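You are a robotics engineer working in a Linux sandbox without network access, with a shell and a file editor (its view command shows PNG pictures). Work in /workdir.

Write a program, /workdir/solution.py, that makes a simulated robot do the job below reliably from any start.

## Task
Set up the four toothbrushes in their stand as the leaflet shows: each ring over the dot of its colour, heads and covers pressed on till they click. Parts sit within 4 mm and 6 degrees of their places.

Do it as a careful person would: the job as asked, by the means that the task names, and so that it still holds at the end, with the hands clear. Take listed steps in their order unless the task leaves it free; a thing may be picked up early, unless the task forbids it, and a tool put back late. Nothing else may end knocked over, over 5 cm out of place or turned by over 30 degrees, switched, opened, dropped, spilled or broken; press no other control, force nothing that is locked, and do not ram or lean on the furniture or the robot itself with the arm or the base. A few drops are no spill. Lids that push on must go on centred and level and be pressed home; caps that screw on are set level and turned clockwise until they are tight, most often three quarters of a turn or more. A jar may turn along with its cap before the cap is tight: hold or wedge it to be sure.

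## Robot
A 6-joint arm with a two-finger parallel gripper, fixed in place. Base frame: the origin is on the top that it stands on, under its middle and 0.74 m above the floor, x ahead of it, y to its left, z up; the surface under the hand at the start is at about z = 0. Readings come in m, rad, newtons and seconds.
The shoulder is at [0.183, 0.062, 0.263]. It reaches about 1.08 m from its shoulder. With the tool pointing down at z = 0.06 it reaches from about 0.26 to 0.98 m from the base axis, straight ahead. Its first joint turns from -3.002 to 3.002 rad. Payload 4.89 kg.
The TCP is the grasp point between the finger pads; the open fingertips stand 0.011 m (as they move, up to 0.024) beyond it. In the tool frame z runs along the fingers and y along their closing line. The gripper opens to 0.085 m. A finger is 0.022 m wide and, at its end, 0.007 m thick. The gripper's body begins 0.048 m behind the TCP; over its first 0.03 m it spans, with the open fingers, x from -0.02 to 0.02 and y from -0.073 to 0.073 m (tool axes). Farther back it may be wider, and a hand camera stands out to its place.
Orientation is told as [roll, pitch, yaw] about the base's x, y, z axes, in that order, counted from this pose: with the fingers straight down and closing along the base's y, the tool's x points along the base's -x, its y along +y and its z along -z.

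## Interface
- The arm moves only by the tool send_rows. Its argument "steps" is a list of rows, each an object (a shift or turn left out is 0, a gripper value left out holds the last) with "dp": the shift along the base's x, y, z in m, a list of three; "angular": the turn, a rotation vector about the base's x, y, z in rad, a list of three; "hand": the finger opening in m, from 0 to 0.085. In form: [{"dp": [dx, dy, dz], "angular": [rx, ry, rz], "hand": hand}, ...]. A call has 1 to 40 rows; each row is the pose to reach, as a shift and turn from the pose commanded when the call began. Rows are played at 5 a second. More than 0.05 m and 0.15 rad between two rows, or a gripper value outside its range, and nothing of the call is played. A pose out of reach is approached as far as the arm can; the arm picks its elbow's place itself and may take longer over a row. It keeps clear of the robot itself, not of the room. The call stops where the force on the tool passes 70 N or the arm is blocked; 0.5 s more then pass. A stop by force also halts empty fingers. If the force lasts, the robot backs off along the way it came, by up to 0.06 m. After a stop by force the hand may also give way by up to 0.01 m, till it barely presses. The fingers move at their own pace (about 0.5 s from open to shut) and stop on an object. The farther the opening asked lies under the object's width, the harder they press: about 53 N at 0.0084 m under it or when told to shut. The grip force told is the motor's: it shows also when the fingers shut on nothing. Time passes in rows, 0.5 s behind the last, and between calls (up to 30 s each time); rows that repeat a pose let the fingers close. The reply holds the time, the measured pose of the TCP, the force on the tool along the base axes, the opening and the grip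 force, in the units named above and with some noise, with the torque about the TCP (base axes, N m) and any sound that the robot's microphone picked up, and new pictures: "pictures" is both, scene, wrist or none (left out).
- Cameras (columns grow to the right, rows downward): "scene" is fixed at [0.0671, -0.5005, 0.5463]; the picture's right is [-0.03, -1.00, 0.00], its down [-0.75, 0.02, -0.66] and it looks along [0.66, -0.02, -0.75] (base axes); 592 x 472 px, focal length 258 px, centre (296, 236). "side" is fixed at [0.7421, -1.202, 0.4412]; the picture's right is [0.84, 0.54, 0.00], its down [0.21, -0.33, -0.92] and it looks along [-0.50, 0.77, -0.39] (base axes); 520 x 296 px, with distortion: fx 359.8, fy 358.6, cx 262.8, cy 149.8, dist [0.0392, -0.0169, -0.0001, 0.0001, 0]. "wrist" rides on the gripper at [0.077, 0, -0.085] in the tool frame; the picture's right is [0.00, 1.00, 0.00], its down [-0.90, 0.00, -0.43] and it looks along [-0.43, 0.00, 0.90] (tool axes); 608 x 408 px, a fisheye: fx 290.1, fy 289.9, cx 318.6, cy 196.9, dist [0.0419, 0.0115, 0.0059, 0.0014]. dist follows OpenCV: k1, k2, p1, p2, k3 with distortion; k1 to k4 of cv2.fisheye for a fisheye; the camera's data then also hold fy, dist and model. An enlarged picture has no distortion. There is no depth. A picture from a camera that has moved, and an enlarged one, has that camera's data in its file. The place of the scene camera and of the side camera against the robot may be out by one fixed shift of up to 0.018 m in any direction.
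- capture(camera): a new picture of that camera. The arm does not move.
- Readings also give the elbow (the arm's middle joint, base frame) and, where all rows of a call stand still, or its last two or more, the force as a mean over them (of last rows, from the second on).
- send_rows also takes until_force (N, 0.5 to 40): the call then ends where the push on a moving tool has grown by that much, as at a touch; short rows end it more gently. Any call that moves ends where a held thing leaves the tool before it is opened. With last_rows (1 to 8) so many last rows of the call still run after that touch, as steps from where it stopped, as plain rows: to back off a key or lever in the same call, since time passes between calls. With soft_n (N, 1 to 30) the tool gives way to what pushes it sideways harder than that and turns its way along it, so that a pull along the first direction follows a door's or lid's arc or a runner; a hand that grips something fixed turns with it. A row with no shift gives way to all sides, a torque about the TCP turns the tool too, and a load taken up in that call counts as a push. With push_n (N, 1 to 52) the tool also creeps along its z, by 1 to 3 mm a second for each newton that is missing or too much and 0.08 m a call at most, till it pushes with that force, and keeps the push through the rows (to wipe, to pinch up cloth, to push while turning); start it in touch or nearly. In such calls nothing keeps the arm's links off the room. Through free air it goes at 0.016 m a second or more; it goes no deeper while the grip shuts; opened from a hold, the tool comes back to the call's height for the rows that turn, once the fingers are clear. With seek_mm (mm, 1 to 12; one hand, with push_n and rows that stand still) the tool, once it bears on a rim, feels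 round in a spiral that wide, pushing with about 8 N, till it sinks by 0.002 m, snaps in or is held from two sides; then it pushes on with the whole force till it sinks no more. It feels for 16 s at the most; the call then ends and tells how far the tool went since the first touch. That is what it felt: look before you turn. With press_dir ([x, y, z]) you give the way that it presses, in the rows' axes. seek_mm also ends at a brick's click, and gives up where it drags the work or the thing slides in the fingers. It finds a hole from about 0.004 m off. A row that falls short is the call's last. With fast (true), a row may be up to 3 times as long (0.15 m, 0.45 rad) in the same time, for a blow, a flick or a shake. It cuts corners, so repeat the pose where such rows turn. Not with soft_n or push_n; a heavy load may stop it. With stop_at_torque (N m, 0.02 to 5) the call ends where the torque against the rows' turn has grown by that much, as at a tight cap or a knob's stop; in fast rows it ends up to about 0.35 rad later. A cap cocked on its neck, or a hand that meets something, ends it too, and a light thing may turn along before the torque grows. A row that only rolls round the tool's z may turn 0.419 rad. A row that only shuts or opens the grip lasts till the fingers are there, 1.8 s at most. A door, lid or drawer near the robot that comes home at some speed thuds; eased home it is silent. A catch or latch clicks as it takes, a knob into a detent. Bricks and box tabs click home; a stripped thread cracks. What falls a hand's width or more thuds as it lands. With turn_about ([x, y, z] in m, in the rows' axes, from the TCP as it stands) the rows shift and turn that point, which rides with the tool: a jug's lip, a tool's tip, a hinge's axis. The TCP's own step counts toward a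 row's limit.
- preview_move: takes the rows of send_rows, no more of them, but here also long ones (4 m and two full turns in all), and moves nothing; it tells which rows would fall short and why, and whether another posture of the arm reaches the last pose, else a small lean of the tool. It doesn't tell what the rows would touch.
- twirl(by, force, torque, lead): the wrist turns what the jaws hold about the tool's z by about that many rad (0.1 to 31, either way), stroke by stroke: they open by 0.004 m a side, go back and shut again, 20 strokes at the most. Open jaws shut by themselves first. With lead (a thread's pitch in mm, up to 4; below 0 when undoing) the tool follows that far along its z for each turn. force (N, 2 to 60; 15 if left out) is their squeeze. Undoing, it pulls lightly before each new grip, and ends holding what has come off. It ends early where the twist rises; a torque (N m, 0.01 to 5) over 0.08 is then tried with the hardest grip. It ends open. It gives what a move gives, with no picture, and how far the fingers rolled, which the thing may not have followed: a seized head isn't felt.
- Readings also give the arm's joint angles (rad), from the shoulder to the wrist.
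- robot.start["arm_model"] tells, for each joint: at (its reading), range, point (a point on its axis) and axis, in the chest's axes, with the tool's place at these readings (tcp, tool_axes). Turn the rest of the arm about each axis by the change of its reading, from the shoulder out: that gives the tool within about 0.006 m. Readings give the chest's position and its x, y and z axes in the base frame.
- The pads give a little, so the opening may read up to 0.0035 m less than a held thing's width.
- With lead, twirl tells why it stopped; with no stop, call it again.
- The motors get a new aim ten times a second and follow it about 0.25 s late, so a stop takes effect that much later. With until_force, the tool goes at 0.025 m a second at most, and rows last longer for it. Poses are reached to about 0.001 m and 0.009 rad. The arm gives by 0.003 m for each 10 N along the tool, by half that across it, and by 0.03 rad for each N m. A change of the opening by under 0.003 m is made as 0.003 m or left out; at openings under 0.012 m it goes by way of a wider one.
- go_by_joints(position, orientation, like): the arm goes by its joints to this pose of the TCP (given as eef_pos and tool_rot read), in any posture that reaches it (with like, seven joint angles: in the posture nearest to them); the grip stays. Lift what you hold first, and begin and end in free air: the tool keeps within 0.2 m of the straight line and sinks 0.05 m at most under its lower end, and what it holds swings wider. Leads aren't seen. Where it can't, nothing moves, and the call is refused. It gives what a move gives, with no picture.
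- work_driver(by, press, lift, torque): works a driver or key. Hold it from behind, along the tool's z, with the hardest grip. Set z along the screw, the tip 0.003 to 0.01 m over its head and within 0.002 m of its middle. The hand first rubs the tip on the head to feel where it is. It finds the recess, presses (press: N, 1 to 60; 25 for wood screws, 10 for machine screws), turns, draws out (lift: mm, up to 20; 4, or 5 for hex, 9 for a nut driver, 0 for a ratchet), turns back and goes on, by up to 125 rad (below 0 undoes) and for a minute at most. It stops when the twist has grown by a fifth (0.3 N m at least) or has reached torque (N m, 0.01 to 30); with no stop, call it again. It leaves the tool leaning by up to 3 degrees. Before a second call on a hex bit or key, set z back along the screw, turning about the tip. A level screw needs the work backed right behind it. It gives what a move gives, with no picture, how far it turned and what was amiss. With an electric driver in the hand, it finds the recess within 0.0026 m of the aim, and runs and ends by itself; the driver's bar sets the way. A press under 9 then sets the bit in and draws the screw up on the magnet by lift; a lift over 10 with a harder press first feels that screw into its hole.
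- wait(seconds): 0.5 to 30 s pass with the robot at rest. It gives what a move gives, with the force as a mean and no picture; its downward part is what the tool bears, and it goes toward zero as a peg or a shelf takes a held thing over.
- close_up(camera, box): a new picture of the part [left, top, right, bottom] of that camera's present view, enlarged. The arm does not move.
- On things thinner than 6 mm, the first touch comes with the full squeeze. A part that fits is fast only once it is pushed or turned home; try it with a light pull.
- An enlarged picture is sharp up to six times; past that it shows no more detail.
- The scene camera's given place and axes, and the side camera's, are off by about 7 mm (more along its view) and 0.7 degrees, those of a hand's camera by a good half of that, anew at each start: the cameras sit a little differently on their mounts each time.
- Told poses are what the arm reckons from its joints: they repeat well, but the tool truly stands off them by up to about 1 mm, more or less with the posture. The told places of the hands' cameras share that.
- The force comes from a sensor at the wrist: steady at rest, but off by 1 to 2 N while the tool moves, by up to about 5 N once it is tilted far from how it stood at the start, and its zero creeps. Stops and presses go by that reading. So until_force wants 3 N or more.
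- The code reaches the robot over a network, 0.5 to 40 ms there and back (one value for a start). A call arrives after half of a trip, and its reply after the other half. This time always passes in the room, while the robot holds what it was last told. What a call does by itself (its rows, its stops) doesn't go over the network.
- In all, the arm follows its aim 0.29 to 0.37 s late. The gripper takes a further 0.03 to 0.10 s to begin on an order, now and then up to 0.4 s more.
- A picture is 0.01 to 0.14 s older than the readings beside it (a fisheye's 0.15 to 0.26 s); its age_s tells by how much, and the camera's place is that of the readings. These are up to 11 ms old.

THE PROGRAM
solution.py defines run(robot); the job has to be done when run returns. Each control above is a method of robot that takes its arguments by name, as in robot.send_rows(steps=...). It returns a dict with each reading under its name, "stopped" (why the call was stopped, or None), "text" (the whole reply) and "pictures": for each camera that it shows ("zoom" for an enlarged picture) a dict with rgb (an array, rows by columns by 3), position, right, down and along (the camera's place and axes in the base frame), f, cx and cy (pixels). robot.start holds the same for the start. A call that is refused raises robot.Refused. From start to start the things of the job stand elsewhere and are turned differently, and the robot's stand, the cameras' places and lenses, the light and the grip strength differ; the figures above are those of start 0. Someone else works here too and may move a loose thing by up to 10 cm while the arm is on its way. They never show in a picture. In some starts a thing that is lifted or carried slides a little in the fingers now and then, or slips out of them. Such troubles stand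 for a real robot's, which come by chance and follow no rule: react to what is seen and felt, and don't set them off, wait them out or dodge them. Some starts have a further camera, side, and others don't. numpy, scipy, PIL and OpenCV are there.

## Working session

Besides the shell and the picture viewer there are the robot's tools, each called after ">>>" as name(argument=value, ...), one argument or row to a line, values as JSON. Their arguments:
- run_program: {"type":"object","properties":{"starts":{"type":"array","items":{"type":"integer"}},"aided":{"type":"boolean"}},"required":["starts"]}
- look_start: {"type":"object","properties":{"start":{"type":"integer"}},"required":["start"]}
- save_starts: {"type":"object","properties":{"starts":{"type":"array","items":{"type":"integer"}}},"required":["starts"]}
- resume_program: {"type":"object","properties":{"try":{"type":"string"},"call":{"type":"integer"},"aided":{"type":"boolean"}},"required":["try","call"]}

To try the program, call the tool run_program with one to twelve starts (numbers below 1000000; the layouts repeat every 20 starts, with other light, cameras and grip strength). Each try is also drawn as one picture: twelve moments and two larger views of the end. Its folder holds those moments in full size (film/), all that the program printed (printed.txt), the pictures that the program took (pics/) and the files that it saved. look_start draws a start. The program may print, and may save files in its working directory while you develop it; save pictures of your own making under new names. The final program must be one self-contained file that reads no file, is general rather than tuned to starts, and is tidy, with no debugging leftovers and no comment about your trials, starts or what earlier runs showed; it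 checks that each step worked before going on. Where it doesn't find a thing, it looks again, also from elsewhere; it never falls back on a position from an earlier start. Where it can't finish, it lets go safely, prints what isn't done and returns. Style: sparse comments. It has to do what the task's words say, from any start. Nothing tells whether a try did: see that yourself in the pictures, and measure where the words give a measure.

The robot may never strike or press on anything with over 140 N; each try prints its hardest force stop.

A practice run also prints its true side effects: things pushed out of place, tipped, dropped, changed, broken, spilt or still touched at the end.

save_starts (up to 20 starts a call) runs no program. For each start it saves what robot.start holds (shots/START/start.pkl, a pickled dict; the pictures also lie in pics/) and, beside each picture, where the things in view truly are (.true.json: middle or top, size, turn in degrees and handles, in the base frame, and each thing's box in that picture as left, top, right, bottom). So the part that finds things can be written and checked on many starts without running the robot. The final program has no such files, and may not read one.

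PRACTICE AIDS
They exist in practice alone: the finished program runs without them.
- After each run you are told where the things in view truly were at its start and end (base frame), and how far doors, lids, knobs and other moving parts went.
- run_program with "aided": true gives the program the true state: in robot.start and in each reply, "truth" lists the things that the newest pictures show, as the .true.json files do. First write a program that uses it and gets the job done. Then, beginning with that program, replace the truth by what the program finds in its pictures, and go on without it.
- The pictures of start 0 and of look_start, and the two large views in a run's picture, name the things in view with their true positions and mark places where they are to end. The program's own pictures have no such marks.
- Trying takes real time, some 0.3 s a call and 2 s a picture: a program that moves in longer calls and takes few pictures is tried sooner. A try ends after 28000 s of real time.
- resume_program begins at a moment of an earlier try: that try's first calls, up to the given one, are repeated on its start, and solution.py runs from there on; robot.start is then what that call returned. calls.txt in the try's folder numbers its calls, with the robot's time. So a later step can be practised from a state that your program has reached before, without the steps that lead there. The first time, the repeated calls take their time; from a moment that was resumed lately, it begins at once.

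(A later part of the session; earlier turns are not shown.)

>>> run_program(
  starts=[0,1,2,3,4,5],
  aided=true,
)

```text
start 0: the program ran to its end; ended at 489 s after 199 calls; force stops 0; side effects: none; picture: runs/008_start0/film.png
truly, at the start (base frame, m): toothbrush stand middle [0.351, -0.481, 0.018], turned -157.0 degrees; toothbrush handle middle [0.247, -0.88, 0.078], turned 90.0 degrees; blue marker ring middle [0.409, -0.815, 0.004], turned 111.0 degrees; toothbrush handle middle [0.247, -0.82, 0.078], turned 90.0 degrees; pink marker ring middle [0.323, -0.88, 0.008], turned 90.0 degrees; toothbrush handle middle [0.247, -0.76, 0.078], turned 90.0 degrees; green marker ring middle [0.323, -0.7, 0.008], turned 90.0 degrees; toothbrush handle middle [0.247, -0.7, 0.078], turned 90.0 degrees; orange marker ring middle [0.348, -0.815, 0.008], turned -17.0 degrees; sonic brush head middle [0.324, -0.3, 0.037], turned 90.0 degrees; travel cover middle [0.247, -0.3, 0.047], turned 90.0 degrees; sonic brush head middle [0.324, -0.24, 0.037], turned 90.0 degrees; travel cover middle [0.247, -0.24, 0.047], turned 90.0 degrees; sonic brush head middle [0.324, -0.18, 0.037], turned 90.0 degrees; travel cover middle [0.247, -0.18, 0.047], turned 90.0 degrees; sonic brush head middle [0.324, -0.12, 0.037], turned 90.0 degrees
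truly, at the end (base frame, m): toothbrush stand middle [0.351, -0.481, 0.018], turned -157.0 degrees; toothbrush handle middle [0.434, -0.446, 0.082], turned -153.0 degrees; blue marker ring middle [0.433, -0.446, 0.13], turned -129.0 degrees; toothbrush handle middle [0.379, -0.469, 0.082], turned -156.0 degrees; pink marker ring middle [0.323, -0.88, 0.008], turned 90.0 degrees; toothbrush handle middle [0.324, -0.492, 0.082], turned -157.0 degrees; green marker ring middle [0.324, -0.492, 0.13], turned -158.0 degrees; toothbrush handle middle [0.268, -0.515, 0.082], turned -157.0 degrees; orange marker ring middle [0.348, -0.816, 0.008], turned -17.0 degrees; sonic brush head middle [0.434, -0.445, 0.17], turned -166.0 degrees; travel cover middle [0.434, -0.446, 0.163], turned -157.0 degrees; sonic brush head middle [0.425, -0.528, 0.007], turned -91.0 degrees; travel cover middle [0.379, -0.469, 0.163], turned -157.0 degrees; sonic brush head middle [0.369, -0.61, 0.007], turned -161.0 degrees; travel cover middle [0.324, -0.492, 0.163], turned -158.0 degrees; sonic brush head middle [0.412, -0.606, 0.007], turned -150.0 degrees
handle0 w 0.0267 miss -0.7
handle1 w 0.0267 miss -0.6
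handle2 w 0.0267 miss -0.3
handle3 w 0.0267 miss -0.4
ring0 w 0.018 miss -0.5
ring1 w 0.0132 miss -9.6
ring2 w 0.0185 miss -0.4
ring3 w 0.0127 miss -9.1
head0 w 0.0132 miss 12.3 seek -> 5.2 None {'the tool went since the first touch': [-0.0003, -0.001, -0.0011]}
head1 w 0.0132 miss 19.7 seek -> 20.0 None {'the tool went since the first touch': [-0.0001, -0.0009, 0.0001]}
head2 w 0.0132 miss 20.3 seek -> 20.0 None {'the tool went since the first touch': [0.0001, -0.0012, 0.0]}
head3 w 0.0132 miss 19.9 seek -> 19.9 None {'the tool went since the first touch': [-0.0004, -0.0012, 0.0001]}
cover0 w 0.0253 miss 13.4 seek -> 2.4 None {'the tool went since the first touch': [0.0006, 0.0006, -0.0018]} press snap F 30.1 at -0.1
cover1 w 0.0253 miss 4.1 seek -> 1.4 None {'the tool went since the first touch': [-0.0012, 0.0005, 0.0001]} press snap F 27.0 at 0.0
cover2 w 0.026 miss 1.6 press snap F 20.3 at 0.1
none cover

start 1: the program ran to its end; ended at 455 s after 291 calls; force stops 0; side effects: none; picture: runs/008_start1/film.png
truly, at the start (base frame, m): toothbrush stand middle [0.238, -0.542, 0.018], turned 73.0 degrees; toothbrush handle middle [0.197, -0.93, 0.078], turned 90.0 degrees; blue marker ring middle [0.243, -0.785, 0.008], turned -2.0 degrees; toothbrush handle middle [0.197, -0.87, 0.078], turned 90.0 degrees; pink marker ring middle [0.273, -0.93, 0.008], turned 90.0 degrees; toothbrush handle middle [0.197, -0.81, 0.078], turned 90.0 degrees; green marker ring middle [0.273, -0.75, 0.008], turned 90.0 degrees; toothbrush handle middle [0.197, -0.75, 0.078], turned 90.0 degrees; orange marker ring middle [0.339, -0.781, 0.004], turned -108.0 degrees; sonic brush head middle [0.268, -0.352, 0.037], turned 84.0 degrees; travel cover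 middle [0.191, -0.343, 0.047], turned 84.0 degrees; sonic brush head middle [0.274, -0.292, 0.037], turned 84.0 degrees; travel cover middle [0.198, -0.284, 0.047], turned 84.0 degrees; sonic brush head middle [0.281, -0.232, 0.037], turned 84.0 degrees; travel cover middle [0.204, -0.224, 0.047], turned 84.0 degrees; sonic brush head middle [0.287, -0.173, 0.037], turned 84.0 degrees
truly, at the end (base frame, m): toothbrush stand middle [0.238, -0.542, 0.018], turned 73.0 degrees; toothbrush handle middle [0.197, -0.93, 0.078], turned 90.0 degrees; blue marker ring middle [0.212, -0.627, 0.012], turned -19.0 degrees; toothbrush handle middle [0.197, -0.87, 0.078], turned 91.0 degrees; pink marker ring middle [0.273, -0.93, 0.008], turned 90.0 degrees; toothbrush handle middle [0.197, -0.81, 0.078], turned 90.0 degrees; green marker ring middle [0.273, -0.75, 0.008], turned 90.0 degrees; toothbrush handle middle [0.197, -0.75, 0.078], turned 90.0 degrees; orange marker ring middle [0.264, -0.457, 0.012], turned -126.0 degrees; sonic brush head middle [0.226, -0.627, 0.042], turned 83.0 degrees; travel cover middle [0.155, -0.611, 0.036], turned 77.0 degrees; sonic brush head middle [0.229, -0.57, 0.041], turned 48.0 degrees; travel cover middle [0.23, -0.57, 0.051], turned 73.0 degrees; sonic brush head middle [0.237, -0.51, 0.038], turned 65.0 degrees; travel cover middle [0.141, -0.419, 0.013], turned 62.0 degrees; sonic brush head middle [0.28, -0.461, 0.042], turned 69.0 degrees
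handle0 w 0.0187 miss -45.5
handle1 w 0.0187 miss -34.6
handle2 w 0.0187 miss -41.4
handle3 w 0.0187 miss -34.5
ring0 w 0.0175 miss -9.5
ring1 w 0.0127 miss -61.0
ring2 w 0.0127 miss -9.9
ring3 w 0.0175 miss -9.8
head0 w 0.0132 miss -9.9 press None F 0.5 at -34.0
head1 w 0.0132 miss -10.0 press None F 0.5 at -33.7
head2 w 0.0132 miss -10.2 press None F 0.0 at -33.7
head3 w 0.0132 miss -10.2 press None F 0.3 at -34.1
cover0 w 0.0253 miss -9.9 press None F 0.1 at -33.6
cover1 w 0.0253 miss -10.0 press None F -0.2 at -34.3
cover2 w 0.0255 miss -8.3 press None F -0.1 at -32.1
none cover

start 2: the program ran to its end; ended at 473 s after 205 calls; force stops 0; side effects: none; picture: runs/008_start2/film.png
truly, at the start (base frame, m): toothbrush stand middle [0.328, -0.578, 0.018], turned -4.0 degrees; toothbrush handle middle [0.297, -0.88, 0.078], turned 90.0 degrees; blue marker ring middle [0.393, -0.742, 0.008], turned 119.0 degrees; toothbrush handle middle [0.297, -0.82, 0.078], turned 90.0 degrees; pink marker ring middle [0.373, -0.88, 0.008], turned 90.0 degrees; toothbrush handle middle [0.297, -0.76, 0.078], turned 90.0 degrees; green marker ring middle [0.373, -0.7, 0.008], turned 90.0 degrees; toothbrush handle middle [0.297, -0.7, 0.078], turned 90.0 degrees; orange marker ring middle [0.373, -0.82, 0.008], turned 90.0 degrees; sonic brush head middle [0.374, -0.3, 0.037], turned 90.0 degrees; travel cover middle [0.297, -0.3, 0.047], turned 90.0 degrees; sonic brush head middle [0.374, -0.24, 0.037], turned 90.0 degrees; travel cover middle [0.297, -0.24, 0.047], turned 90.0 degrees; sonic brush head middle [0.374, -0.18, 0.037], turned 90.0 degrees; travel cover middle [0.297, -0.18, 0.047], turned 90.0 degrees; sonic brush head middle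 [0.374, -0.12, 0.037], turned 90.0 degrees
truly, at the end (base frame, m): toothbrush stand middle [0.328, -0.578, 0.018], turned -4.0 degrees; toothbrush handle middle [0.239, -0.572, 0.082], turned 3.0 degrees; blue marker ring middle [0.239, -0.572, 0.13], turned 29.0 degrees; toothbrush handle middle [0.298, -0.576, 0.082], turned 2.0 degrees; pink marker ring middle [0.378, -0.874, 0.008], turned 90.0 degrees; toothbrush handle middle [0.358, -0.58, 0.082], turned 0.0 degrees; green marker ring middle [0.358, -0.581, 0.13], turned -3.0 degrees; toothbrush handle middle [0.418, -0.584, 0.082], turned 2.0 degrees; orange marker ring middle [0.418, -0.584, 0.13], turned -8.0 degrees; sonic brush head middle [0.239, -0.573, 0.17], turned -4.0 degrees; travel cover middle [0.239, -0.572, 0.163], turned -4.0 degrees; sonic brush head middle [0.298, -0.577, 0.17], turned -5.0 degrees; travel cover middle [0.298, -0.576, 0.163], turned -4.0 degrees; sonic brush head middle [0.358, -0.581, 0.17], turned -5.0 degrees; travel cover middle [0.358, -0.58, 0.163], turned -4.0 degrees; sonic brush head middle [0.418, -0.585, 0.173], turned -5.0 degrees
handle0 w 0.0203 miss 26.5 seek -> -0.4 stopped in row 3: it sank and bears again, or is held from two sides; the commanded pose is now the measured one {'the tool went since the first touch': [0.0018, 0.0002, -0.0267], 'stopped in row 3': 'it sank and bears again, or is held from two sides; the commanded pose is now the measured one'}
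handle1 w 0.0269 miss 0.2
handle2 w 0.0269 miss 0.0
handle3 w 0.0265 miss 0.0
ring0 w 0.0183 miss -0.2
ring1 w 0.0125 miss -41.5
ring2 w 0.0183 miss 0.0
ring3 w 0.0183 miss 0.3
head0 w 0.0133 miss 12.7 seek -> 5.1 None {'the tool went since the first touch': [-0.0007, -0.0005, -0.0009]}
head1 w 0.0133 miss 13.0 seek -> 5.7 None {'the tool went since the first touch': [-0.0004, 0.0006, -0.0008]}
head2 w 0.0133 miss 12.1 seek -> 5.0 None {'the tool went since the first touch': [-0.0005, -0.0005, -0.0009]}
head3 w 0.0133 miss 12.2 seek -> 4.8 None {'the tool went since the first touch': [-0.0005, 0.0003, -0.0009]}
cover0 w 0.0254 miss 2.4 press snap F 33.5 at -0.5
cover1 w 0.0254 miss 3.1 press snap F 22.4 at -0.3
cover2 w 0.0254 miss 2.3 press snap F 16.2 at -0.3
none cover

start 3: the program ran to its end; ended at 464 s after 197 calls; force stops 0; side effects: none; picture: runs/008_start3/film.png
truly, at the start (base frame, m): toothbrush stand middle [0.357, -0.539, 0.018], turned 174.0 degrees; toothbrush handle middle [0.31, -0.85, 0.078], turned 97.0 degrees; blue marker ring middle [0.498, -0.742, 0.004], turned 157.0 degrees; toothbrush handle middle [0.302, -0.79, 0.078], turned 97.0 degrees; pink marker ring middle [0.385, -0.841, 0.008], turned 97.0 degrees; toothbrush handle middle [0.295, -0.731, 0.078], turned 97.0 degrees; green marker ring middle [0.363, -0.662, 0.008], turned 97.0 degrees; toothbrush handle middle [0.288, -0.671, 0.078], turned 97.0 degrees; orange marker ring middle [0.461, -0.805, 0.004], turned 15.0 degrees; sonic brush head middle [0.374, -0.3, 0.037], turned 90.0 degrees; travel cover middle [0.297, -0.3, 0.047], turned 90.0 degrees; sonic brush head middle [0.374, -0.24, 0.037], turned 90.0 degrees; travel cover middle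 [0.297, -0.24, 0.047], turned 90.0 degrees; sonic brush head middle [0.374, -0.18, 0.037], turned 90.0 degrees; travel cover middle [0.297, -0.18, 0.047], turned 90.0 degrees; sonic brush head middle [0.374, -0.12, 0.037], turned 90.0 degrees
truly, at the end (base frame, m): toothbrush stand middle [0.357, -0.539, 0.018], turned 174.0 degrees; toothbrush handle middle [0.446, -0.549, 0.082], turned 174.0 degrees; blue marker ring middle [0.446, -0.549, 0.13], turned -117.0 degrees; toothbrush handle middle [0.387, -0.542, 0.082], turned 175.0 degrees; pink marker ring middle [0.387, -0.543, 0.13], turned -149.0 degrees; toothbrush handle middle [0.327, -0.536, 0.082], turned 173.0 degrees; green marker ring middle [0.327, -0.536, 0.13], turned -176.0 degrees; toothbrush handle middle [0.268, -0.53, 0.082], turned 178.0 degrees; orange marker ring middle [0.457, -0.806, 0.004], turned 168.0 degrees; sonic brush head middle [0.446, -0.548, 0.17], turned 175.0 degrees; travel cover middle [0.446, -0.549, 0.163], turned 174.0 degrees; sonic brush head middle [0.385, -0.545, 0.183], turned -131.0 degrees; travel cover middle [0.385, -0.544, 0.176], turned 175.0 degrees; sonic brush head middle [0.327, -0.535, 0.17], turned 173.0 degrees; travel cover middle [0.327, -0.536, 0.163], turned 174.0 degrees; sonic brush head middle [0.268, -0.529, 0.174], turned 174.0 degrees
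handle0 w 0.0265 miss -0.1
handle1 w 0.0267 miss 0.2
handle2 w 0.0265 miss 0.9
handle3 w 0.0265 miss -0.1
ring0 w 0.0184 miss -0.1
ring1 w 0.0184 miss -0.1
ring2 w 0.0184 miss 0.0
ring3 w 0.0132 miss -2.6
head0 w 0.0132 miss 18.0 seek -> 5.8 stopped in row 3: it sank and bears again, or is held from two sides; the commanded pose is now the measured one {'the tool went since the first touch': [0.0038, 0.0008, -0.007], 'stopped in row 3': 'it sank and bears again, or is held from two sides; the commanded pose is now the measured one'}
head1 w 0.0127 miss 12.8 seek -> 11.2 None {'the tool went since the first touch': [0.001, 0.0, -0.0013]}
head2 w 0.0132 miss 12.3 seek -> 5.2 None {'the tool went since the first touch': [-0.0004, -0.0008, -0.0008]}
head3 w 0.0132 miss 12.5 seek -> 5.3 None {'the tool went since the first touch': [0.001, 0.0002, -0.0011]}
cover0 w 0.0251 miss 3.0 press snap F 35.0 at -0.6
cover1 w 0.0251 miss 10.6 seek -> 10.0 None {'the tool went since the first touch': [-0.0002, -0.0011, -0.001]}
cover2 w 0.0251 miss 2.2 press snap F 24.1 at -0.1
none cover

start 4: the program ran to its end; ended at 461 s after 293 calls; force stops 0; side effects: none; picture: runs/008_start4/film.png
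truly, at the start (base frame, m): toothbrush stand middle [0.396, -0.557, 0.018], turned 133.0 degrees; toothbrush handle middle [0.297, -0.93, 0.078], turned 90.0 degrees; blue marker ring middle [0.387, -0.869, 0.008], turned 63.0 degrees; toothbrush handle middle [0.297, -0.87, 0.078], turned 90.0 degrees; pink marker ring middle [0.373, -0.93, 0.008], turned 90.0 degrees; toothbrush handle middle [0.297, -0.81, 0.078], turned 90.0 degrees; green marker ring middle [0.373, -0.75, 0.008], turned 90.0 degrees; toothbrush handle middle [0.297, -0.75, 0.078], turned 90.0 degrees; orange marker ring middle [0.432, -0.857, 0.004], turned 3.0 degrees; sonic brush head middle [0.374, -0.35, 0.037], turned 90.0 degrees; travel cover middle [0.297, -0.35, 0.047], turned 90.0 degrees; sonic brush head middle [0.374, -0.29, 0.037], turned 90.0 degrees; travel cover middle [0.297, -0.29, 0.047], turned 90.0 degrees; sonic brush head middle [0.374, -0.23, 0.037], turned 90.0 degrees; travel cover middle [0.297, -0.23, 0.047], turned 90.0 degrees; sonic brush head middle [0.374, -0.17, 0.037], turned 90.0 degrees
truly, at the end (base frame, m): toothbrush stand middle [0.396, -0.557, 0.018], turned 133.0 degrees; toothbrush handle middle [0.296, -0.906, 0.078], turned 89.0 degrees; blue marker ring middle [0.456, -0.622, 0.012], turned 121.0 degrees; toothbrush handle middle [0.297, -0.845, 0.078], turned 85.0 degrees; pink marker ring middle [0.372, -0.909, 0.008], turned 89.0 degrees; toothbrush handle middle [0.297, -0.785, 0.078], turned 90.0 degrees; green marker ring middle [0.376, -0.536, 0.012], turned 104.0 degrees; toothbrush handle middle [0.298, -0.725, 0.078], turned 89.0 degrees; orange marker ring middle [0.432, -0.857, 0.004], turned 4.0 degrees; sonic brush head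 middle [0.452, -0.636, 0.043], turned 129.0 degrees; travel cover middle [0.547, -0.648, 0.013], turned 143.0 degrees; sonic brush head middle [0.415, -0.579, 0.041], turned 158.0 degrees; travel cover middle [0.417, -0.579, 0.051], turned 133.0 degrees; sonic brush head middle [0.376, -0.536, 0.049], turned 132.0 degrees; travel cover middle [0.375, -0.534, 0.051], turned 135.0 degrees; sonic brush head middle [0.345, -0.491, 0.041], turned 132.0 degrees
handle0 w 0.0192 miss -45.3
handle1 w 0.0192 miss -49.1
handle2 w 0.0192 miss -48.7
handle3 w 0.0192 miss -45.8
ring0 w 0.018 miss -13.8
ring1 w 0.0132 miss -59.4
ring2 w 0.018 miss -9.8
ring3 w 0.0132 miss -52.5
head0 w 0.0132 miss -11.3 press None F 0.2 at -35.5
head1 w 0.0127 miss -10.4 press None F 0.5 at -33.8
head2 w 0.0132 miss -9.8 press None F -0.9 at -34.2
head3 w 0.0132 miss -9.9 press None F 0.8 at -34.2
cover0 w 0.0252 miss -10.2 press None F -0.3 at -34.1
cover1 w 0.0252 miss -9.9 press None F -0.6 at -34.1
cover2 w 0.0252 miss -9.9 press None F -0.4 at -33.9
none cover

start 5: the program ran to its end; ended at 425 s after 293 calls; force stops 0; side effects: none; picture: runs/008_start5/film.png
truly, at the start (base frame, m): toothbrush stand middle [0.42, -0.538, 0.018], turned 67.0 degrees; toothbrush handle middle [0.293, -0.918, 0.078], turned 90.0 degrees; blue marker ring middle [0.448, -0.861, 0.004], turned -123.0 degrees; toothbrush handle middle [0.294, -0.858, 0.078], turned 90.0 degrees; pink marker ring middle [0.369, -0.918, 0.008], turned 90.0 degrees; toothbrush handle middle [0.294, -0.798, 0.078], turned 90.0 degrees; green marker ring middle [0.37, -0.738, 0.008], turned 90.0 degrees; toothbrush handle middle [0.294, -0.738, 0.078], turned 90.0 degrees; orange marker ring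 middle [0.448, -0.756, 0.004], turned -2.0 degrees; sonic brush head middle [0.374, -0.35, 0.037], turned 90.0 degrees; travel cover middle [0.297, -0.35, 0.047], turned 90.0 degrees; sonic brush head middle [0.374, -0.29, 0.037], turned 90.0 degrees; travel cover middle [0.297, -0.29, 0.047], turned 90.0 degrees; sonic brush head middle [0.374, -0.23, 0.037], turned 90.0 degrees; travel cover middle [0.297, -0.23, 0.047], turned 90.0 degrees; sonic brush head middle [0.374, -0.17, 0.037], turned 90.0 degrees
truly, at the end (base frame, m): toothbrush stand middle [0.42, -0.538, 0.018], turned 67.0 degrees; toothbrush handle middle [0.293, -0.918, 0.078], turned 90.0 degrees; blue marker ring middle [0.448, -0.86, 0.004], turned -123.0 degrees; toothbrush handle middle [0.294, -0.858, 0.078], turned 90.0 degrees; pink marker ring middle [0.369, -0.918, 0.008], turned 90.0 degrees; toothbrush handle middle [0.294, -0.798, 0.078], turned 90.0 degrees; green marker ring middle [0.37, -0.738, 0.008], turned 90.0 degrees; toothbrush handle middle [0.294, -0.738, 0.078], turned 90.0 degrees; orange marker ring middle [0.454, -0.457, 0.012], turned -16.0 degrees; sonic brush head middle [0.385, -0.619, 0.041], turned 66.0 degrees; travel cover middle [0.385, -0.621, 0.051], turned 70.0 degrees; sonic brush head middle [0.408, -0.565, 0.041], turned 68.0 degrees; travel cover middle [0.409, -0.565, 0.051], turned 66.0 degrees; sonic brush head middle [0.422, -0.514, 0.038], turned 74.0 degrees; travel cover middle [0.394, -0.433, 0.013], turned -31.0 degrees; sonic brush head middle [0.448, -0.443, 0.042], turned 84.0 degrees
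handle0 w 0.0191 miss -37.8
handle1 w 0.0191 miss -39.3
handle2 w 0.0191 miss -39.6
handle3 w 0.0191 miss -39.7
ring0 w 0.0133 miss -56.0
ring1 w 0.0133 miss -55.4
ring2 w 0.0133 miss -9.9
ring3 w 0.0175 miss -9.7
head0 w 0.0133 miss -9.9 press None F 0.2 at -33.8
head1 w 0.0133 miss -9.9 press None F 0.4 at -34.3
head2 w 0.0133 miss -9.6 press None F 0.2 at -34.0
head3 w 0.0133 miss -9.7 press None F 0.9 at -34.0
cover0 w 0.0254 miss -10.1 press None F 1.0 at -33.6
cover1 w 0.0254 miss -10.0 press None F 0.0 at -34.0
cover2 w 0.0254 miss -9.7 press None F 0.0 at -33.6
none cover
```

```bash
cd /workdir; cat > tl.py <<'E'
import pickle,sys,numpy as np
T=pickle.load(open(f'runs/{sys.argv[1]}/T.pkl','rb'))
for tag,r in T:
    if not any(tag.startswith(x) for x in sys.argv[2:]): continue
    p=np.array(r['eef_pos']); kind=tag.split()[0][:-1]
    c=[t for t in r['truth'] if kind in t['name']]
    t=min(c,key=lambda t:np.linalg.norm(np.array(t['centre'])-p)) if c else None
    print(tag,r['eef_pos'],round(np.degrees(r['tool_rot'][2]),1),r['contact_force'],r['gripper_width'],(r['stopped'] or '')[:70],r.get('heard',''),'|',t and (np.round((t['centre']-p)*1000).astype(int).tolist(),t['yaw'],t['tilt']))
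E
python3 tl.py 008_start1 handle0 handle1| head -16; echo; python3 tl.py 008_start2 handle1 ring1; echo; python3 tl.py 008_start0 "ring3 d" "ring3 g" "ring1 a" "ring1 d"
```

```text
handle0 approach [0.2174, -0.8841, 0.2394] 0.1 [0.6, 0.2, 0.2] 0.0375   | ([-20, 14, -161], 90.0, 0)
handle0 approach [0.2107, -0.8961, 0.2007] 0.1 [0.4, 0.4, 0.3] 0.0375   | ([-14, 26, -123], 90.0, 0)
handle0 descend [0.2092, -0.9053, 0.153] 0.1 [0.2, 0.4, 1.1] 0.0375 stopped in row 13: the force on the tool changed by as much as was ask  | ([-13, -26, -75], 90.0, 1)
handle0 descend [0.2083, -0.9039, 0.1536] 0.1 [0.2, 0.1, -0.2] 0.0375   | ([-12, -26, -76], 90.0, 1)
handle0 grip [0.2084, -0.904, 0.1534] 0.1 [0.7, -0.2, -0.3] 0.0187   | ([-11, -26, -75], 90.0, 0)
handle0 lift [0.2079, -0.9048, 0.155] -0.3 [0.5, -0.1, -0.5] 0.0187   | ([-11, -25, -77], 90.0, 0)
handle0 lift [0.2069, -0.9042, 0.1656] -0.2 [0.1, -0.1, -0.4] 0.0187   | ([-10, -26, -88], 90.0, 0)
handle0 carry [0.2195, -0.6087, 0.1968] -17.2 [-0.2, -0.5, -0.5] 0.0187   | ([-22, -141, -119], 90.0, 0)
handle0 hover [0.2171, -0.6137, 0.1432] -17.2 [0.2, 0.5, 0.1] 0.0187   | ([-20, -136, -65], 90.0, 0)
handle0 insert [0.2153, -0.6178, 0.1119] -17.2 [0.3, 0.2, 0.3] 0.0187   | ([-18, -132, -34], 90.0, 0)
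handle0 release [0.2154, -0.6178, 0.1119] -16.7 [0.4, -0.3, 0.1] 0.0375   | ([-18, -132, -34], 90.0, 0)
handle0 release [0.2154, -0.6177, 0.2152] -16.7 [0.0, 0.0, -0.7] 0.0375   | ([-18, -132, -137], 90.0, 0)
handle1 approach [0.2003, -0.8948, 0.2118] -1.8 [0.3, -0.1, -0.2] 0.0375   | ([-3, 25, -134], 91.0, 0)
handle1 approach [0.199, -0.9034, 0.1817] -1.2 [0.4, -0.2, -0.2] 0.0375   | ([-2, -27, -104], 90.0, 0)
handle1 descend [0.199, -0.9035, 0.1815] -1.2 [0.1, 0.1, -0.1] 0.0375   | ([-2, -27, -104], 90.0, 0)
handle1 grip [0.199, -0.9035, 0.1815] -1.2 [0.2, 0.3, 0.0] 0.0187   | ([-2, -27, -104], 90.0, 0)

handle1 approach [0.301, -0.8134, 0.23] 0.0 [0.2, 0.3, 0.4] 0.0382   | ([0, -1, -152], 90.0, 0)
handle1 approach [0.3007, -0.8143, 0.1943] -0.1 [0.7, 0.2, 0.6] 0.0382   | ([0, 0, -116], 90.0, 0)
handle1 descend [0.3011, -0.8143, 0.118] -0.1 [0.2, 0.4, 0.4] 0.0382   | ([0, 0, -40], 90.0, 0)
handle1 grip [0.3012, -0.8143, 0.1182] -0.1 [0.3, 0.3, 0.6] 0.0269   | ([0, 0, -40], 90.0, 0)
handle1 lift [0.3013, -0.8139, 0.1483] -0.1 [0.4, -0.1, -0.8] 0.0269   | ([0, 0, -41], 90.0, 0)
handle1 lift [0.3011, -0.8137, 0.2704] -0.1 [0.4, 0.4, -0.9] 0.0269   | ([0, 0, -40], 90.0, 1)
handle1 carry [0.2983, -0.5758, 0.2698] -93.8 [0.7, 0.3, -0.1] 0.0269   | ([1, 0, -41], -4.0, 0)
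handle1 hover [0.2983, -0.5758, 0.1597] -93.8 [0.5, 0.4, -0.2] 0.0269   | ([0, 1, -41], -4.0, 1)
handle1 insert [0.2983, -0.5767, 0.1224] -93.8 [0.6, 0.0, 1.5] 0.0269 stopped in row 10: the force on the tool changed by as much as was ask  | ([0, 1, -40], -4.0, 1)
handle1 release [0.2982, -0.5767, 0.1223] -93.8 [0.2, 0.1, 0.7] 0.0382   | ([0, 2, -40], -4.0, 0)
handle1 release [0.2985, -0.5758, 0.2399] -93.8 [0.2, 0.2, 0.2] 0.0382   | ([-1, 1, -158], -4.0, 0)
ring1 approach [0.366, -0.8494, 0.2208] -7.3 [-0.1, 0.6, 0.8] 0.0277   | ([11, -25, -213], 90.0, 0)
ring1 approach [0.3692, -0.8569, 0.0769] -4.9 [0.2, 0.2, 0.5] 0.0277   | ([8, -17, -69], 90.0, 0)
ring1 descend [0.3719, -0.8617, 0.0363] -3.3 [0.2, 0.3, 1.2] 0.0277 stopped in row 11: the force on the tool changed by as much as was ask  | ([6, -12, -28], 90.0, 0)
ring1 descend [0.3716, -0.862, 0.037] -3.3 [0.4, 0.0, 0.4] 0.0277   | ([6, -12, -29], 90.0, 0)
ring1 grip [0.3716, -0.862, 0.0369] -3.3 [0.2, -0.1, 0.6] 0.0125   | ([6, -12, -29], 90.0, 0)
ring1 lift [0.376, -0.872, 0.0664] -2.3 [0.2, 0.0, 0.3] 0.0125   | ([2, -2, -58], 90.0, 0)
ring1 lift [0.376, -0.8721, 0.0666] -2.3 [0.1, -0.1, 0.5] 0.0125   | ([2, -2, -59], 90.0, 0)
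ring1 carry [0.2971, -0.5761, 0.1149] -95.7 [1.2, -5.9, 3.0] 0.0133   | ([-57, 37, 18], 24.0, 15)
ring1 hover [0.2994, -0.5708, 0.1173] -95.7 [1.3, -4.3, 1.0] 0.0129   | ([-58, 39, 16], 24.0, 17)
ring1 insert [0.2993, -0.5713, 0.1174] -95.5 [1.8, -4.6, 0.5] 0.0125 stopped in row 3: the force on the tool changed by as much as was aske  | ([-58, 38, 16], 24.0, 17)
ring1 release [0.2995, -0.5711, 0.1176] -95.5 [0.6, 0.2, 1.0] 0.0285   | ([-62, 0, 12], 23.0, 0)
ring1 release [0.2995, -0.5702, 0.24] -94.5 [0.0, 0.3, 0.0] 0.0285   | ([-62, -1, -110], 23.0, 0)

ring1 approach [0.3266, -0.8632, 0.2199] -175.9 [-0.2, 0.2, 0.3] 0.028   | ([-4, -17, -212], 90.0, 0)
ring1 approach [0.3257, -0.8679, 0.0766] -176.9 [-0.5, 0.2, 0.8] 0.028   | ([-3, -12, -69], 90.0, 0)
ring1 descend [0.3244, -0.8719, 0.0374] -177.8 [0.0, -0.5, 0.7] 0.028 stopped in row 11: the force on the tool changed by as much as was ask  | ([-1, -8, -29], 90.0, 0)
ring1 descend [0.3244, -0.8716, 0.0382] -177.8 [0.1, -0.1, -0.3] 0.028   | ([-1, -8, -30], 90.0, 0)
ring3 descend [0.3482, -0.8153, 0.0356] 179.6 [-0.5, -0.4, 0.7] 0.0275 stopped in row 11: the force on the tool changed by as much as was ask  | ([0, 0, -28], -17.0, 0)
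ring3 descend [0.3483, -0.8152, 0.0366] 179.6 [0.5, 0.3, 0.4] 0.0275   | ([0, 0, -29], -17.0, 0)
ring3 grip [0.3484, -0.8151, 0.0378] 179.6 [-0.3, 0.2, 3.1] 0.0127   | ([0, -1, -30], -17.0, 0)
```

```bash
cd /workdir; cat > sl.py <<'E'
import pickle,sys,numpy as np
for run in sys.argv[1:]:
    T=pickle.load(open(f'runs/{run}/T.pkl','rb')); print('==',run); ref=None; prev=None
    for tag,r in T:
        if not tag: continue
        p=np.array(r['eef_pos']); kind=tag.split()[0][:-1]; st=tag.split()[1]; yaw=r['tool_rot'][2]
        c=[t for t in r['truth'] if kind in t['name']]
        t=min(c,key=lambda t:np.linalg.norm(np.array(t['centre'])-p+[0,0,0.02]))
        d=(t['centre']-p)*1000; cs,sn=np.cos(yaw),np.sin(yaw)
        rel=np.array([cs*d[0]+sn*d[1],-sn*d[0]+cs*d[1],d[2],(t['yaw']-np.degrees(yaw)+180)%360-180,t['tilt']])
        if st=='grip': ref=rel if abs(rel[:2]).max()<4 else None
        elif st in('lift','carry','hover') and ref is not None:
            if abs(rel-ref).max()>1.9: print(tag,'slip',np.round(rel-ref,1),r['gripper_width'],r.get('heard','')); ref=rel
        if prev is not None:
            for t in r['truth']:
                o=[q for q in prev if q['name']==t['name']]
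                if not o or (kind in t['name'] and np.linalg.norm(t['centre']-p)<0.06): continue
                q=min(o,key=lambda q:np.linalg.norm(np.subtract(q['centre'],t['centre'])))
                dd=np.linalg.norm(np.subtract(q['centre'],t['centre']))
                if dd>0.003 or abs((q['yaw']-t['yaw']+180)%360-180)>1.5:
                    if run[-1] in '023': print('   ',tag,t['name'],q['centre'],q['yaw'],'->',t['centre'],t['yaw'],t['tilt'])
        prev=r['truth']
E
python3 sl.py 008_start{0,1,2,3,4,5} | cut -c1-150 | head -70; python3 tl.py 008_start2 "head0 i" "head0 s" "head0 r"; python3 tl.py 008_start3 "ring3 d" "ring3 g"
```

```text
== 008_start0
handle0 hover slip [ 2.   0.1 -0.1  0.2  0. ] 0.0267 
handle3 carry slip [ 2.  -0.3  0.5  0.4  1. ] 0.0267 
ring3 lift slip [ -0.    0.1 -29.9   0.    0. ] 0.0125 
ring3 lift slip [  -0.2    0.2 -152.5    0.     0. ] 0.0125 
ring3 carry slip [   0.7   57.5  122.5 -253.5    0. ] 0.0125 
ring3 hover slip [ 0.1 -0.  25.7  0.   0. ] 0.0125 
head0 carry slip [ 2.2 -0.3  0.  -0.7  0. ] 0.0132 
    head0 insert toothbrush handle [0.434, -0.446, 0.082] -157.0 -> [0.434, -0.447, 0.085] -157.0 1
    head0 insert blue marker ring [0.434, -0.446, 0.13] -137.0 -> [0.434, -0.448, 0.134] -135.0 1
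    head0 seek toothbrush handle [0.434, -0.447, 0.085] -157.0 -> [0.434, -0.448, 0.082] -154.0 2
    head0 seek blue marker ring [0.434, -0.448, 0.134] -135.0 -> [0.434, -0.449, 0.131] -132.0 2
    head0 release blue marker ring [0.434, -0.449, 0.131] -132.0 -> [0.434, -0.446, 0.13] -132.0 0
head1 carry slip [ 2.  -1.1 -0.3 -0.2  0. ] 0.0132 
    head1 release sonic brush head [0.434, -0.445, 0.173] -158.0 -> [0.426, -0.528, 0.008] -107.0 93
    head1 release sonic brush head [0.426, -0.528, 0.008] -107.0 -> [0.425, -0.528, 0.007] -91.0 90
head2 carry slip [ 1.9 -0.6  0.   0.3  0. ] 0.0132 
    head2 release sonic brush head [0.425, -0.528, 0.007] -91.0 -> [0.369, -0.61, 0.007] -161.0 88
    head3 release sonic brush head [0.369, -0.61, 0.007] -161.0 -> [0.412, -0.606, 0.007] -141.0 90
    head3 release sonic brush head [0.412, -0.606, 0.007] -141.0 -> [0.412, -0.606, 0.007] -150.0 90
    cover0 seek blue marker ring [0.434, -0.446, 0.13] -132.0 -> [0.433, -0.447, 0.13] -129.0 1
    cover0 seek sonic brush head [0.434, -0.446, 0.174] -158.0 -> [0.433, -0.447, 0.173] -167.0 0
cover1 hover slip [ -1.1  -1.2   0.8 359.6   0. ] 0.0253 
== 008_start1
ring2 lift slip [ -1.2   2.2 -29.4   0.    0. ] 0.0127 
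ring2 lift slip [   0.7    0.5 -127.7   -0.5    0. ] 0.0127 
ring2 carry slip [-1.000e-01 -1.177e+02  4.000e+00 -9.180e+01  0.000e+00] 0.0127 
head1 carry slip [  0.2   0.2   0.5 -27.8   0. ] 0.0132 
cover0 carry slip [-1.000e-01  1.000e+00  6.000e-01  3.595e+02  1.000e+00] 0.0253 
cover0 hover slip [ 3.000e-01 -7.000e-01  5.000e-01 -3.597e+02 -1.000e+00] 0.0253 
cover1 carry slip [   0.     0.4    1.  -359.8    0. ] 0.0253 
cover2 lift slip [-0.7  0.4  4.1  0.   0. ] 0.0255 
cover2 carry slip [-2.000e-01 -3.000e-01 -3.000e-01  3.597e+02  0.000e+00] 0.0255 
== 008_start2
    handle0 grip toothbrush handle [0.297, -0.88, 0.078] 90.0 -> [0.297, -0.876, 0.078] 90.0 3
    handle0 lift toothbrush handle [0.297, -0.876, 0.078] 90.0 -> [0.295, -0.881, 0.108] 90.0 3
    handle0 lift toothbrush handle [0.295, -0.881, 0.108] 90.0 -> [0.295, -0.88, 0.14] 90.0 3
    handle0 carry toothbrush handle [0.297, -0.7, 0.078] 90.0 -> [0.237, -0.568, 0.16] -4.0 3
    handle0 carry blue marker ring [0.393, -0.742, 0.008] 119.0 -> [0.397, -0.736, 0.008] 119.0 0
    handle0 carry toothbrush handle [0.297, -0.82, 0.078] 90.0 -> [0.301, -0.814, 0.078] 90.0 0
    handle0 carry pink marker ring [0.373, -0.88, 0.008] 90.0 -> [0.377, -0.874, 0.008] 90.0 0
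    handle0 carry toothbrush handle [0.297, -0.76, 0.078] 90.0 -> [0.301, -0.754, 0.078] 90.0 0
    handle0 carry green marker ring [0.373, -0.7, 0.008] 90.0 -> [0.377, -0.694, 0.008] 90.0 0
    handle0 carry toothbrush handle [0.297, -0.7, 0.078] 90.0 -> [0.3, -0.694, 0.078] 90.0 0
    handle0 carry orange marker ring [0.373, -0.82, 0.008] 90.0 -> [0.377, -0.814, 0.008] 90.0 0
handle0 hover slip [-1.2 -0.7  0.6  0.9  2. ] 0.0203 
    handle0 hover toothbrush handle [0.237, -0.568, 0.16] -4.0 -> [0.237, -0.572, 0.109] -3.0 5
    handle0 seek toothbrush handle [0.237, -0.572, 0.109] -3.0 -> [0.241, -0.573, 0.082] -3.0 2
    ring1 carry toothbrush stand [0.328, -0.578, 0.018] -4.0 -> [0.329, -0.574, 0.024] -4.0 12
    ring1 carry toothbrush handle [0.239, -0.572, 0.082] -3.0 -> [0.24, -0.551, 0.086] -3.0 15
    ring1 carry blue marker ring [0.239, -0.572, 0.13] 24.0 -> [0.24, -0.539, 0.133] 24.0 15
    ring1 carry toothbrush handle [0.298, -0.575, 0.082] -4.0 -> [0.299, -0.554, 0.086] -3.0 17
    ring1 carry toothbrush handle [0.357, -0.58, 0.082] -4.0 -> [0.36, -0.559, 0.086] -3.0 15
    ring1 carry toothbrush handle [0.417, -0.584, 0.082] -3.0 -> [0.42, -0.563, 0.086] -3.0 15
    ring1 hover toothbrush handle [0.24, -0.551, 0.086] -3.0 -> [0.24, -0.547, 0.087] -3.0 17
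    ring1 hover blue marker ring [0.24, -0.539, 0.133] 24.0 -> [0.241, -0.532, 0.133] 24.0 17
    ring1 hover toothbrush handle [0.299, -0.554, 0.086] -3.0 -> [0.299, -0.549, 0.087] -3.0 20
    ring1 hover toothbrush handle [0.36, -0.559, 0.086] -3.0 -> [0.36, -0.554, 0.087] -4.0 18
    ring1 hover toothbrush handle [0.42, -0.563, 0.086] -3.0 -> [0.42, -0.558, 0.087] -3.0 18
    ring1 release toothbrush stand [0.329, -0.573, 0.026] -4.0 -> [0.328, -0.578, 0.018] -4.0 0
    ring1 release toothbrush handle [0.24, -0.548, 0.087] -3.0 -> [0.238, -0.572, 0.082] -3.0 0
    ring1 release blue marker ring [0.241, -0.533, 0.133] 24.0 -> [0.238, -0.571, 0.13] 23.0 0
    ring1 release toothbrush handle [0.299, -0.55, 0.087] -3.0 -> [0.298, -0.575, 0.082] -2.0 0
    ring1 release toothbrush handle [0.36, -0.555, 0.087] -4.0 -> [0.358, -0.581, 0.082] -4.0 0
    ring1 release toothbrush handle [0.42, -0.559, 0.087] -3.0 -> [0.419, -0.584, 0.082] -3.0 1
    head0 insert toothbrush handle [0.238, -0.571, 0.082] -3.0 -> [0.239, -0.572, 0.087] -3.0 1
    head0 insert blue marker ring [0.238, -0.571, 0.13] 23.0 -> [0.239, -0.572, 0.136] 23.0 1
    head0 seek toothbrush handle [0.239, -0.572, 0.087] -3.0 -> [0.239, -0.572, 0.082] 2.0 1
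    head0 seek blue marker ring [0.239, -0.572, 0.136] 23.0 -> [0.239, -0.572, 0.13] 29.0 1
    head1 insert toothbrush handle [0.298, -0.575, 0.082] -2.0 -> [0.298, -0.575, 0.086] -2.0 0
head0 insert [0.2399, -0.5724, 0.1817] -94.2 [0.3, 0.1, -0.4] 0.0133 stopped in row 5: the force on the tool changed by as much as was aske  | ([0, 0, -1], -4.0, 0)
head0 seek [0.2391, -0.5732, 0.1741] -94.5 [0.1, 0.4, 8.8] 0.0133   | ([0, 0, -1], -5.0, 0)
head0 release [0.239, -0.5732, 0.1741] -94.5 [0.5, -0.2, 0.1] 0.0242   | ([-1, 1, -1], -4.0, 0)
head0 release [0.2391, -0.572, 0.2408] -94.0 [0.3, 0.0, -0.1] 0.0242   | ([-1, 0, -68], -4.0, 0)
ring3 descend [0.4607, -0.8049, 0.0262] 180.0 [-0.1, 0.6, 0.0] 0.0284   | ([0, 0, -22], 15.0, 0)
ring3 grip [0.4608, -0.8048, 0.0263] 180.0 [0.4, 0.9, -0.3] 0.0184   | ([0, 0, -22], 15.0, 0)
```

```bash
cd /workdir; python3 tl.py 008_start3 head0 head1 "ring3 l" "ring3 c" "ring3 h" "ring3 i"| cut -c1-170; python3 tl.py 008_start1 "head1 g" "head1 l" "head1 c" "cover2 g" "cover2 l";  python3 sl.py 008_start{4,5} | grep -v -E "35[0-9]\.|e\+02|ring" | cut -c1-150; python3 - <<'E'
import pickle,numpy as np
for s in range(20):
    d=pickle.load(open(f'shots/{s}/start.pkl','rb')); p=d['pictures']['scene']
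    L=p['position']-p['along']*p['position'][2]/p['along'][2]
    print(s,d['chest position'],d['arm_model']['point'][0],np.round(p['position'],2),np.round(L[:2],2),end=' | ' if s%2==0 else '\n')
E
```

```text
ring3 lift [0.4605, -0.8049, 0.0564] 180.0 [0.6, 1.2, -0.7] 0.0184   | ([1, 0, -22], 15.0, 0)
ring3 lift [0.4611, -0.8051, 0.1518] -180.0 [0.0, 0.1, -0.8] 0.0132 stopped in row 4: the held thing left the tool; the commanded pose is   | ([-4, -1, -148], 168.0, 180)
ring3 carry [0.269, -0.5295, 0.2195] -95.9 [0.1, 0.2, 0.1] 0.0132   | ([58, -7, -90], -179.0, 0)
ring3 hover [0.2693, -0.5297, 0.1866] -96.0 [0.5, 0.6, 0.2] 0.0132   | ([58, -6, -57], -179.0, 0)
ring3 insert [0.269, -0.5306, 0.1497] -95.9 [0.5, 0.8, 1.5] 0.0132 stopped in row 10: the force on the tool changed by as much as was ask  | ([58, -5, -20], -179.0, 0)
head0 approach [0.3742, -0.2994, 0.2206] 179.9 [-0.1, 0.1, -0.1] 0.0243   | ([0, -1, -184], 90.0, 0)
head0 approach [0.374, -0.2997, 0.1136] 179.9 [0.2, 1.3, 0.8] 0.0243   | ([0, 0, -77], 90.0, 0)
head0 descend [0.3743, -0.3, 0.0382] 179.9 [-0.3, 0.2, 0.0] 0.0243   | ([0, 0, -1], 90.0, 0)
head0 grip [0.3742, -0.3, 0.0382] 179.9 [0.0, 0.7, 0.0] 0.0132   | ([0, 0, -1], 90.0, 0)
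head0 lift [0.374, -0.2998, 0.0679] 179.9 [0.5, 0.5, -0.7] 0.0132   | ([0, 0, -1], 90.0, 0)
head0 lift [0.374, -0.3002, 0.2299] 179.9 [0.5, 0.3, -0.6] 0.0132   | ([0, 0, -1], 90.0, 0)
head0 carry [0.4447, -0.5485, 0.2301] -95.8 [0.6, 0.7, -0.1] 0.0132   | ([-1, -1, -1], 174.0, 0)
head0 hover [0.4445, -0.5483, 0.1924] -95.9 [0.0, 0.7, -0.2] 0.0132   | ([-1, -1, -1], 174.0, 0)
head0 insert [0.4451, -0.5483, 0.1872] -95.9 [0.5, 0.4, -0.2] 0.0132 stopped in row 3: the force on the tool changed by as much as was aske  | ([0, -1, -1], 174.0, 0)
head0 seek [0.4489, -0.548, 0.175] -95.8 [-0.2, 0.8, 0.5] 0.0132 stopped in row 3: it sank and bears again, or is held from two sides;   | ([0, -1, -1], 174.0, 0)
head0 release [0.4489, -0.548, 0.1749] -95.8 [0.3, 0.6, -0.1] 0.024   | ([-2, 0, -1], 174.0, 0)
head0 release [0.4491, -0.5479, 0.2401] -95.8 [0.2, 0.1, -0.6] 0.024   | ([-2, 0, -66], 174.0, 0)
head1 approach [0.3741, -0.2395, 0.22] 180.0 [0.6, 0.3, 0.3] 0.024   | ([0, -1, -183], 90.0, 0)
head1 approach [0.3742, -0.2396, 0.1142] 180.0 [0.1, 0.5, 0.1] 0.024   | ([0, 0, -77], 90.0, 0)
head1 descend [0.3744, -0.2398, 0.0376] 180.0 [0.9, 0.9, 0.4] 0.024   | ([0, 0, -1], 90.0, 0)
head1 grip [0.3744, -0.2398, 0.0376] 180.0 [0.3, 0.6, 0.7] 0.0132   | ([0, 0, -1], 90.0, 0)
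head1 lift [0.3735, -0.2406, 0.0675] 180.0 [0.9, 0.4, -0.7] 0.0132   | ([-1, 0, -1], 90.0, 0)
head1 lift [0.3736, -0.2398, 0.2302] 180.0 [0.4, 0.3, -0.9] 0.0132   | ([-1, 0, -1], 90.0, 0)
head1 carry [0.3866, -0.5421, 0.2297] -95.9 [-0.3, 0.5, 0.5] 0.0127   | ([-1, -1, 0], -163.0, 0)
head1 hover [0.3864, -0.542, 0.1915] -95.9 [0.1, 0.5, 0.3] 0.0127   | ([0, -1, 1], -163.0, 0)
head1 insert [0.3867, -0.5422, 0.1814] -95.9 [0.2, 1.0, 1.3] 0.0127 stopped in row 5: the force on the tool changed by as much as was aske  | ([-1, -1, 1], -163.0, 0)
head1 seek [0.3879, -0.5426, 0.1798] -95.4 [0.3, 1.7, 8.7] 0.0127   | ([-1, 0, 0], -163.0, 0)
head1 release [0.3877, -0.5424, 0.181] -95.3 [-0.1, 0.2, 0.0] 0.0235   | ([-3, -3, 2], -134.0, 6)
head1 release [0.3873, -0.5418, 0.2416] -95.8 [0.5, 0.1, -0.4] 0.0235   | ([-2, -3, -59], -134.0, 6)
head1 grip [0.274, -0.2925, 0.0381] -5.7 [0.4, -0.1, 0.2] 0.0132   | ([0, 1, -1], 84.0, 0)
head1 lift [0.2741, -0.2922, 0.0678] -5.7 [0.7, 0.5, -0.9] 0.0132   | ([0, 0, -1], 84.0, 0)
head1 lift [0.2742, -0.2918, 0.2297] -5.7 [0.7, 0.0, -0.8] 0.0132   | ([0, 0, -1], 84.0, 0)
head1 carry [0.2287, -0.5706, 0.2296] -16.9 [0.7, 0.2, -0.3] 0.0132   | ([0, 1, -1], 45.0, 0)
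cover2 grip [0.2041, -0.2244, 0.0957] -96.1 [-0.1, 0.0, 0.4] 0.0255   | ([0, 0, -49], 84.0, 0)
cover2 lift [0.204, -0.2237, 0.1333] -96.1 [0.0, -0.3, -1.0] 0.0255   | ([0, 1, -48], 84.0, 0)
cover2 lift [0.2036, -0.2241, 0.3056] -96.1 [-0.1, 0.1, -1.2] 0.0255   | ([0, 1, -45], 84.0, 0)
== 008_start4
head1 lift slip [ 0.2 -0.8 -0.2 27.   0. ] 0.0127 
cover1 lift slip [ 0.5 -0.1  4.   0.   0. ] 0.0252 
== 008_start5
0 [0.0, 0.0, 0.263] [0.06, 0.0, 0.0] [ 0.07 -0.5   0.55] [ 0.54 -0.51] | 1 [0.0001, 0.0002, 0.2629] [0.06, 0.0, 0.0] [ 0.39 -0.65  0.7 ] [-0.02 -0.53]
2 [0.0, 0.0001, 0.2629] [0.06, 0.0, 0.0] [ 0.39 -0.5   0.7 ] [ 0.05 -0.5 ] | 3 [-0.0001, 0.0001, 0.2629] [0.06, 0.0, 0.0] [ 0.06 -0.64  0.7 ] [ 0.44 -0.3 ]
4 [0.0001, 0.0002, 0.2628] [0.06, 0.0, 0.0] [ 0.4  -0.65  0.7 ] [ 0.36 -0.52] | 5 [-0.0002, -0.0002, 0.263] [0.06, 0.0, 0.0] [ 0.07 -0.5   0.55] [ 0.64 -0.58]
6 [-0.0001, 0.0, 0.2631] [0.06, 0.0, 0.0] [ 0.07 -0.65  0.55] [ 0.59 -0.55] | 7 [-0.0, -0.0, 0.2631] [0.06, 0.0, 0.0] [ 0.22 -0.64  0.7 ] [ 0.11 -0.5 ]
8 [-0.0001, -0.0002, 0.2631] [0.06, 0.0, 0.0] [ 0.07 -0.65  0.55] [ 0.57 -0.54] | 9 [0.0002, 0.0, 0.2631] [0.06, 0.0, 0.0] [ 0.07 -0.65  0.55] [ 0.53 -0.51]
10 [-0.0001, 0.0001, 0.263] [0.06, 0.0, 0.0] [ 0.06 -0.64  0.7 ] [ 0.47 -0.49] | 11 [-0.0, 0.0, 0.2629] [0.06, 0.0, 0.0] [ 0.05 -0.65  0.7 ] [ 0.18 -0.55]
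12 [-0.0002, 0.0002, 0.2629] [0.06, 0.0, 0.0] [ 0.4  -0.65  0.7 ] [ 0.29 -0.56] | 13 [0.0001, -0.0, 0.2631] [0.06, 0.0, 0.0] [ 0.4  -0.65  0.7 ] [ 0.35 -0.53]
14 [0.0, 0.0002, 0.263] [0.06, 0.0, 0.0] [ 0.07 -0.65  0.71] [ 0.9  -0.61] | 15 [0.0, 0.0001, 0.2629] [0.06, 0.0, 0.0] [ 0.21 -0.65  0.7 ] [-0.06 -0.64]
16 [-0.0, 0.0, 0.2631] [0.06, 0.0, 0.0] [ 0.07 -0.5   0.55] [ 0.62 -0.54] | 17 [-0.0, -0.0001, 0.2631] [0.06, 0.0, 0.0] [ 0.07 -0.5   0.55] [ 0.67 -0.52]
18 [-0.0, 0.0002, 0.263] [0.06, 0.0, 0.0] [ 0.06 -0.64  0.71] [ 0.57 -0.41] | 19 [0.0001, 0.0001, 0.2631] [0.06, 0.0, 0.0] [ 0.23 -0.5   0.7 ] [ 0.49 -0.58]
```

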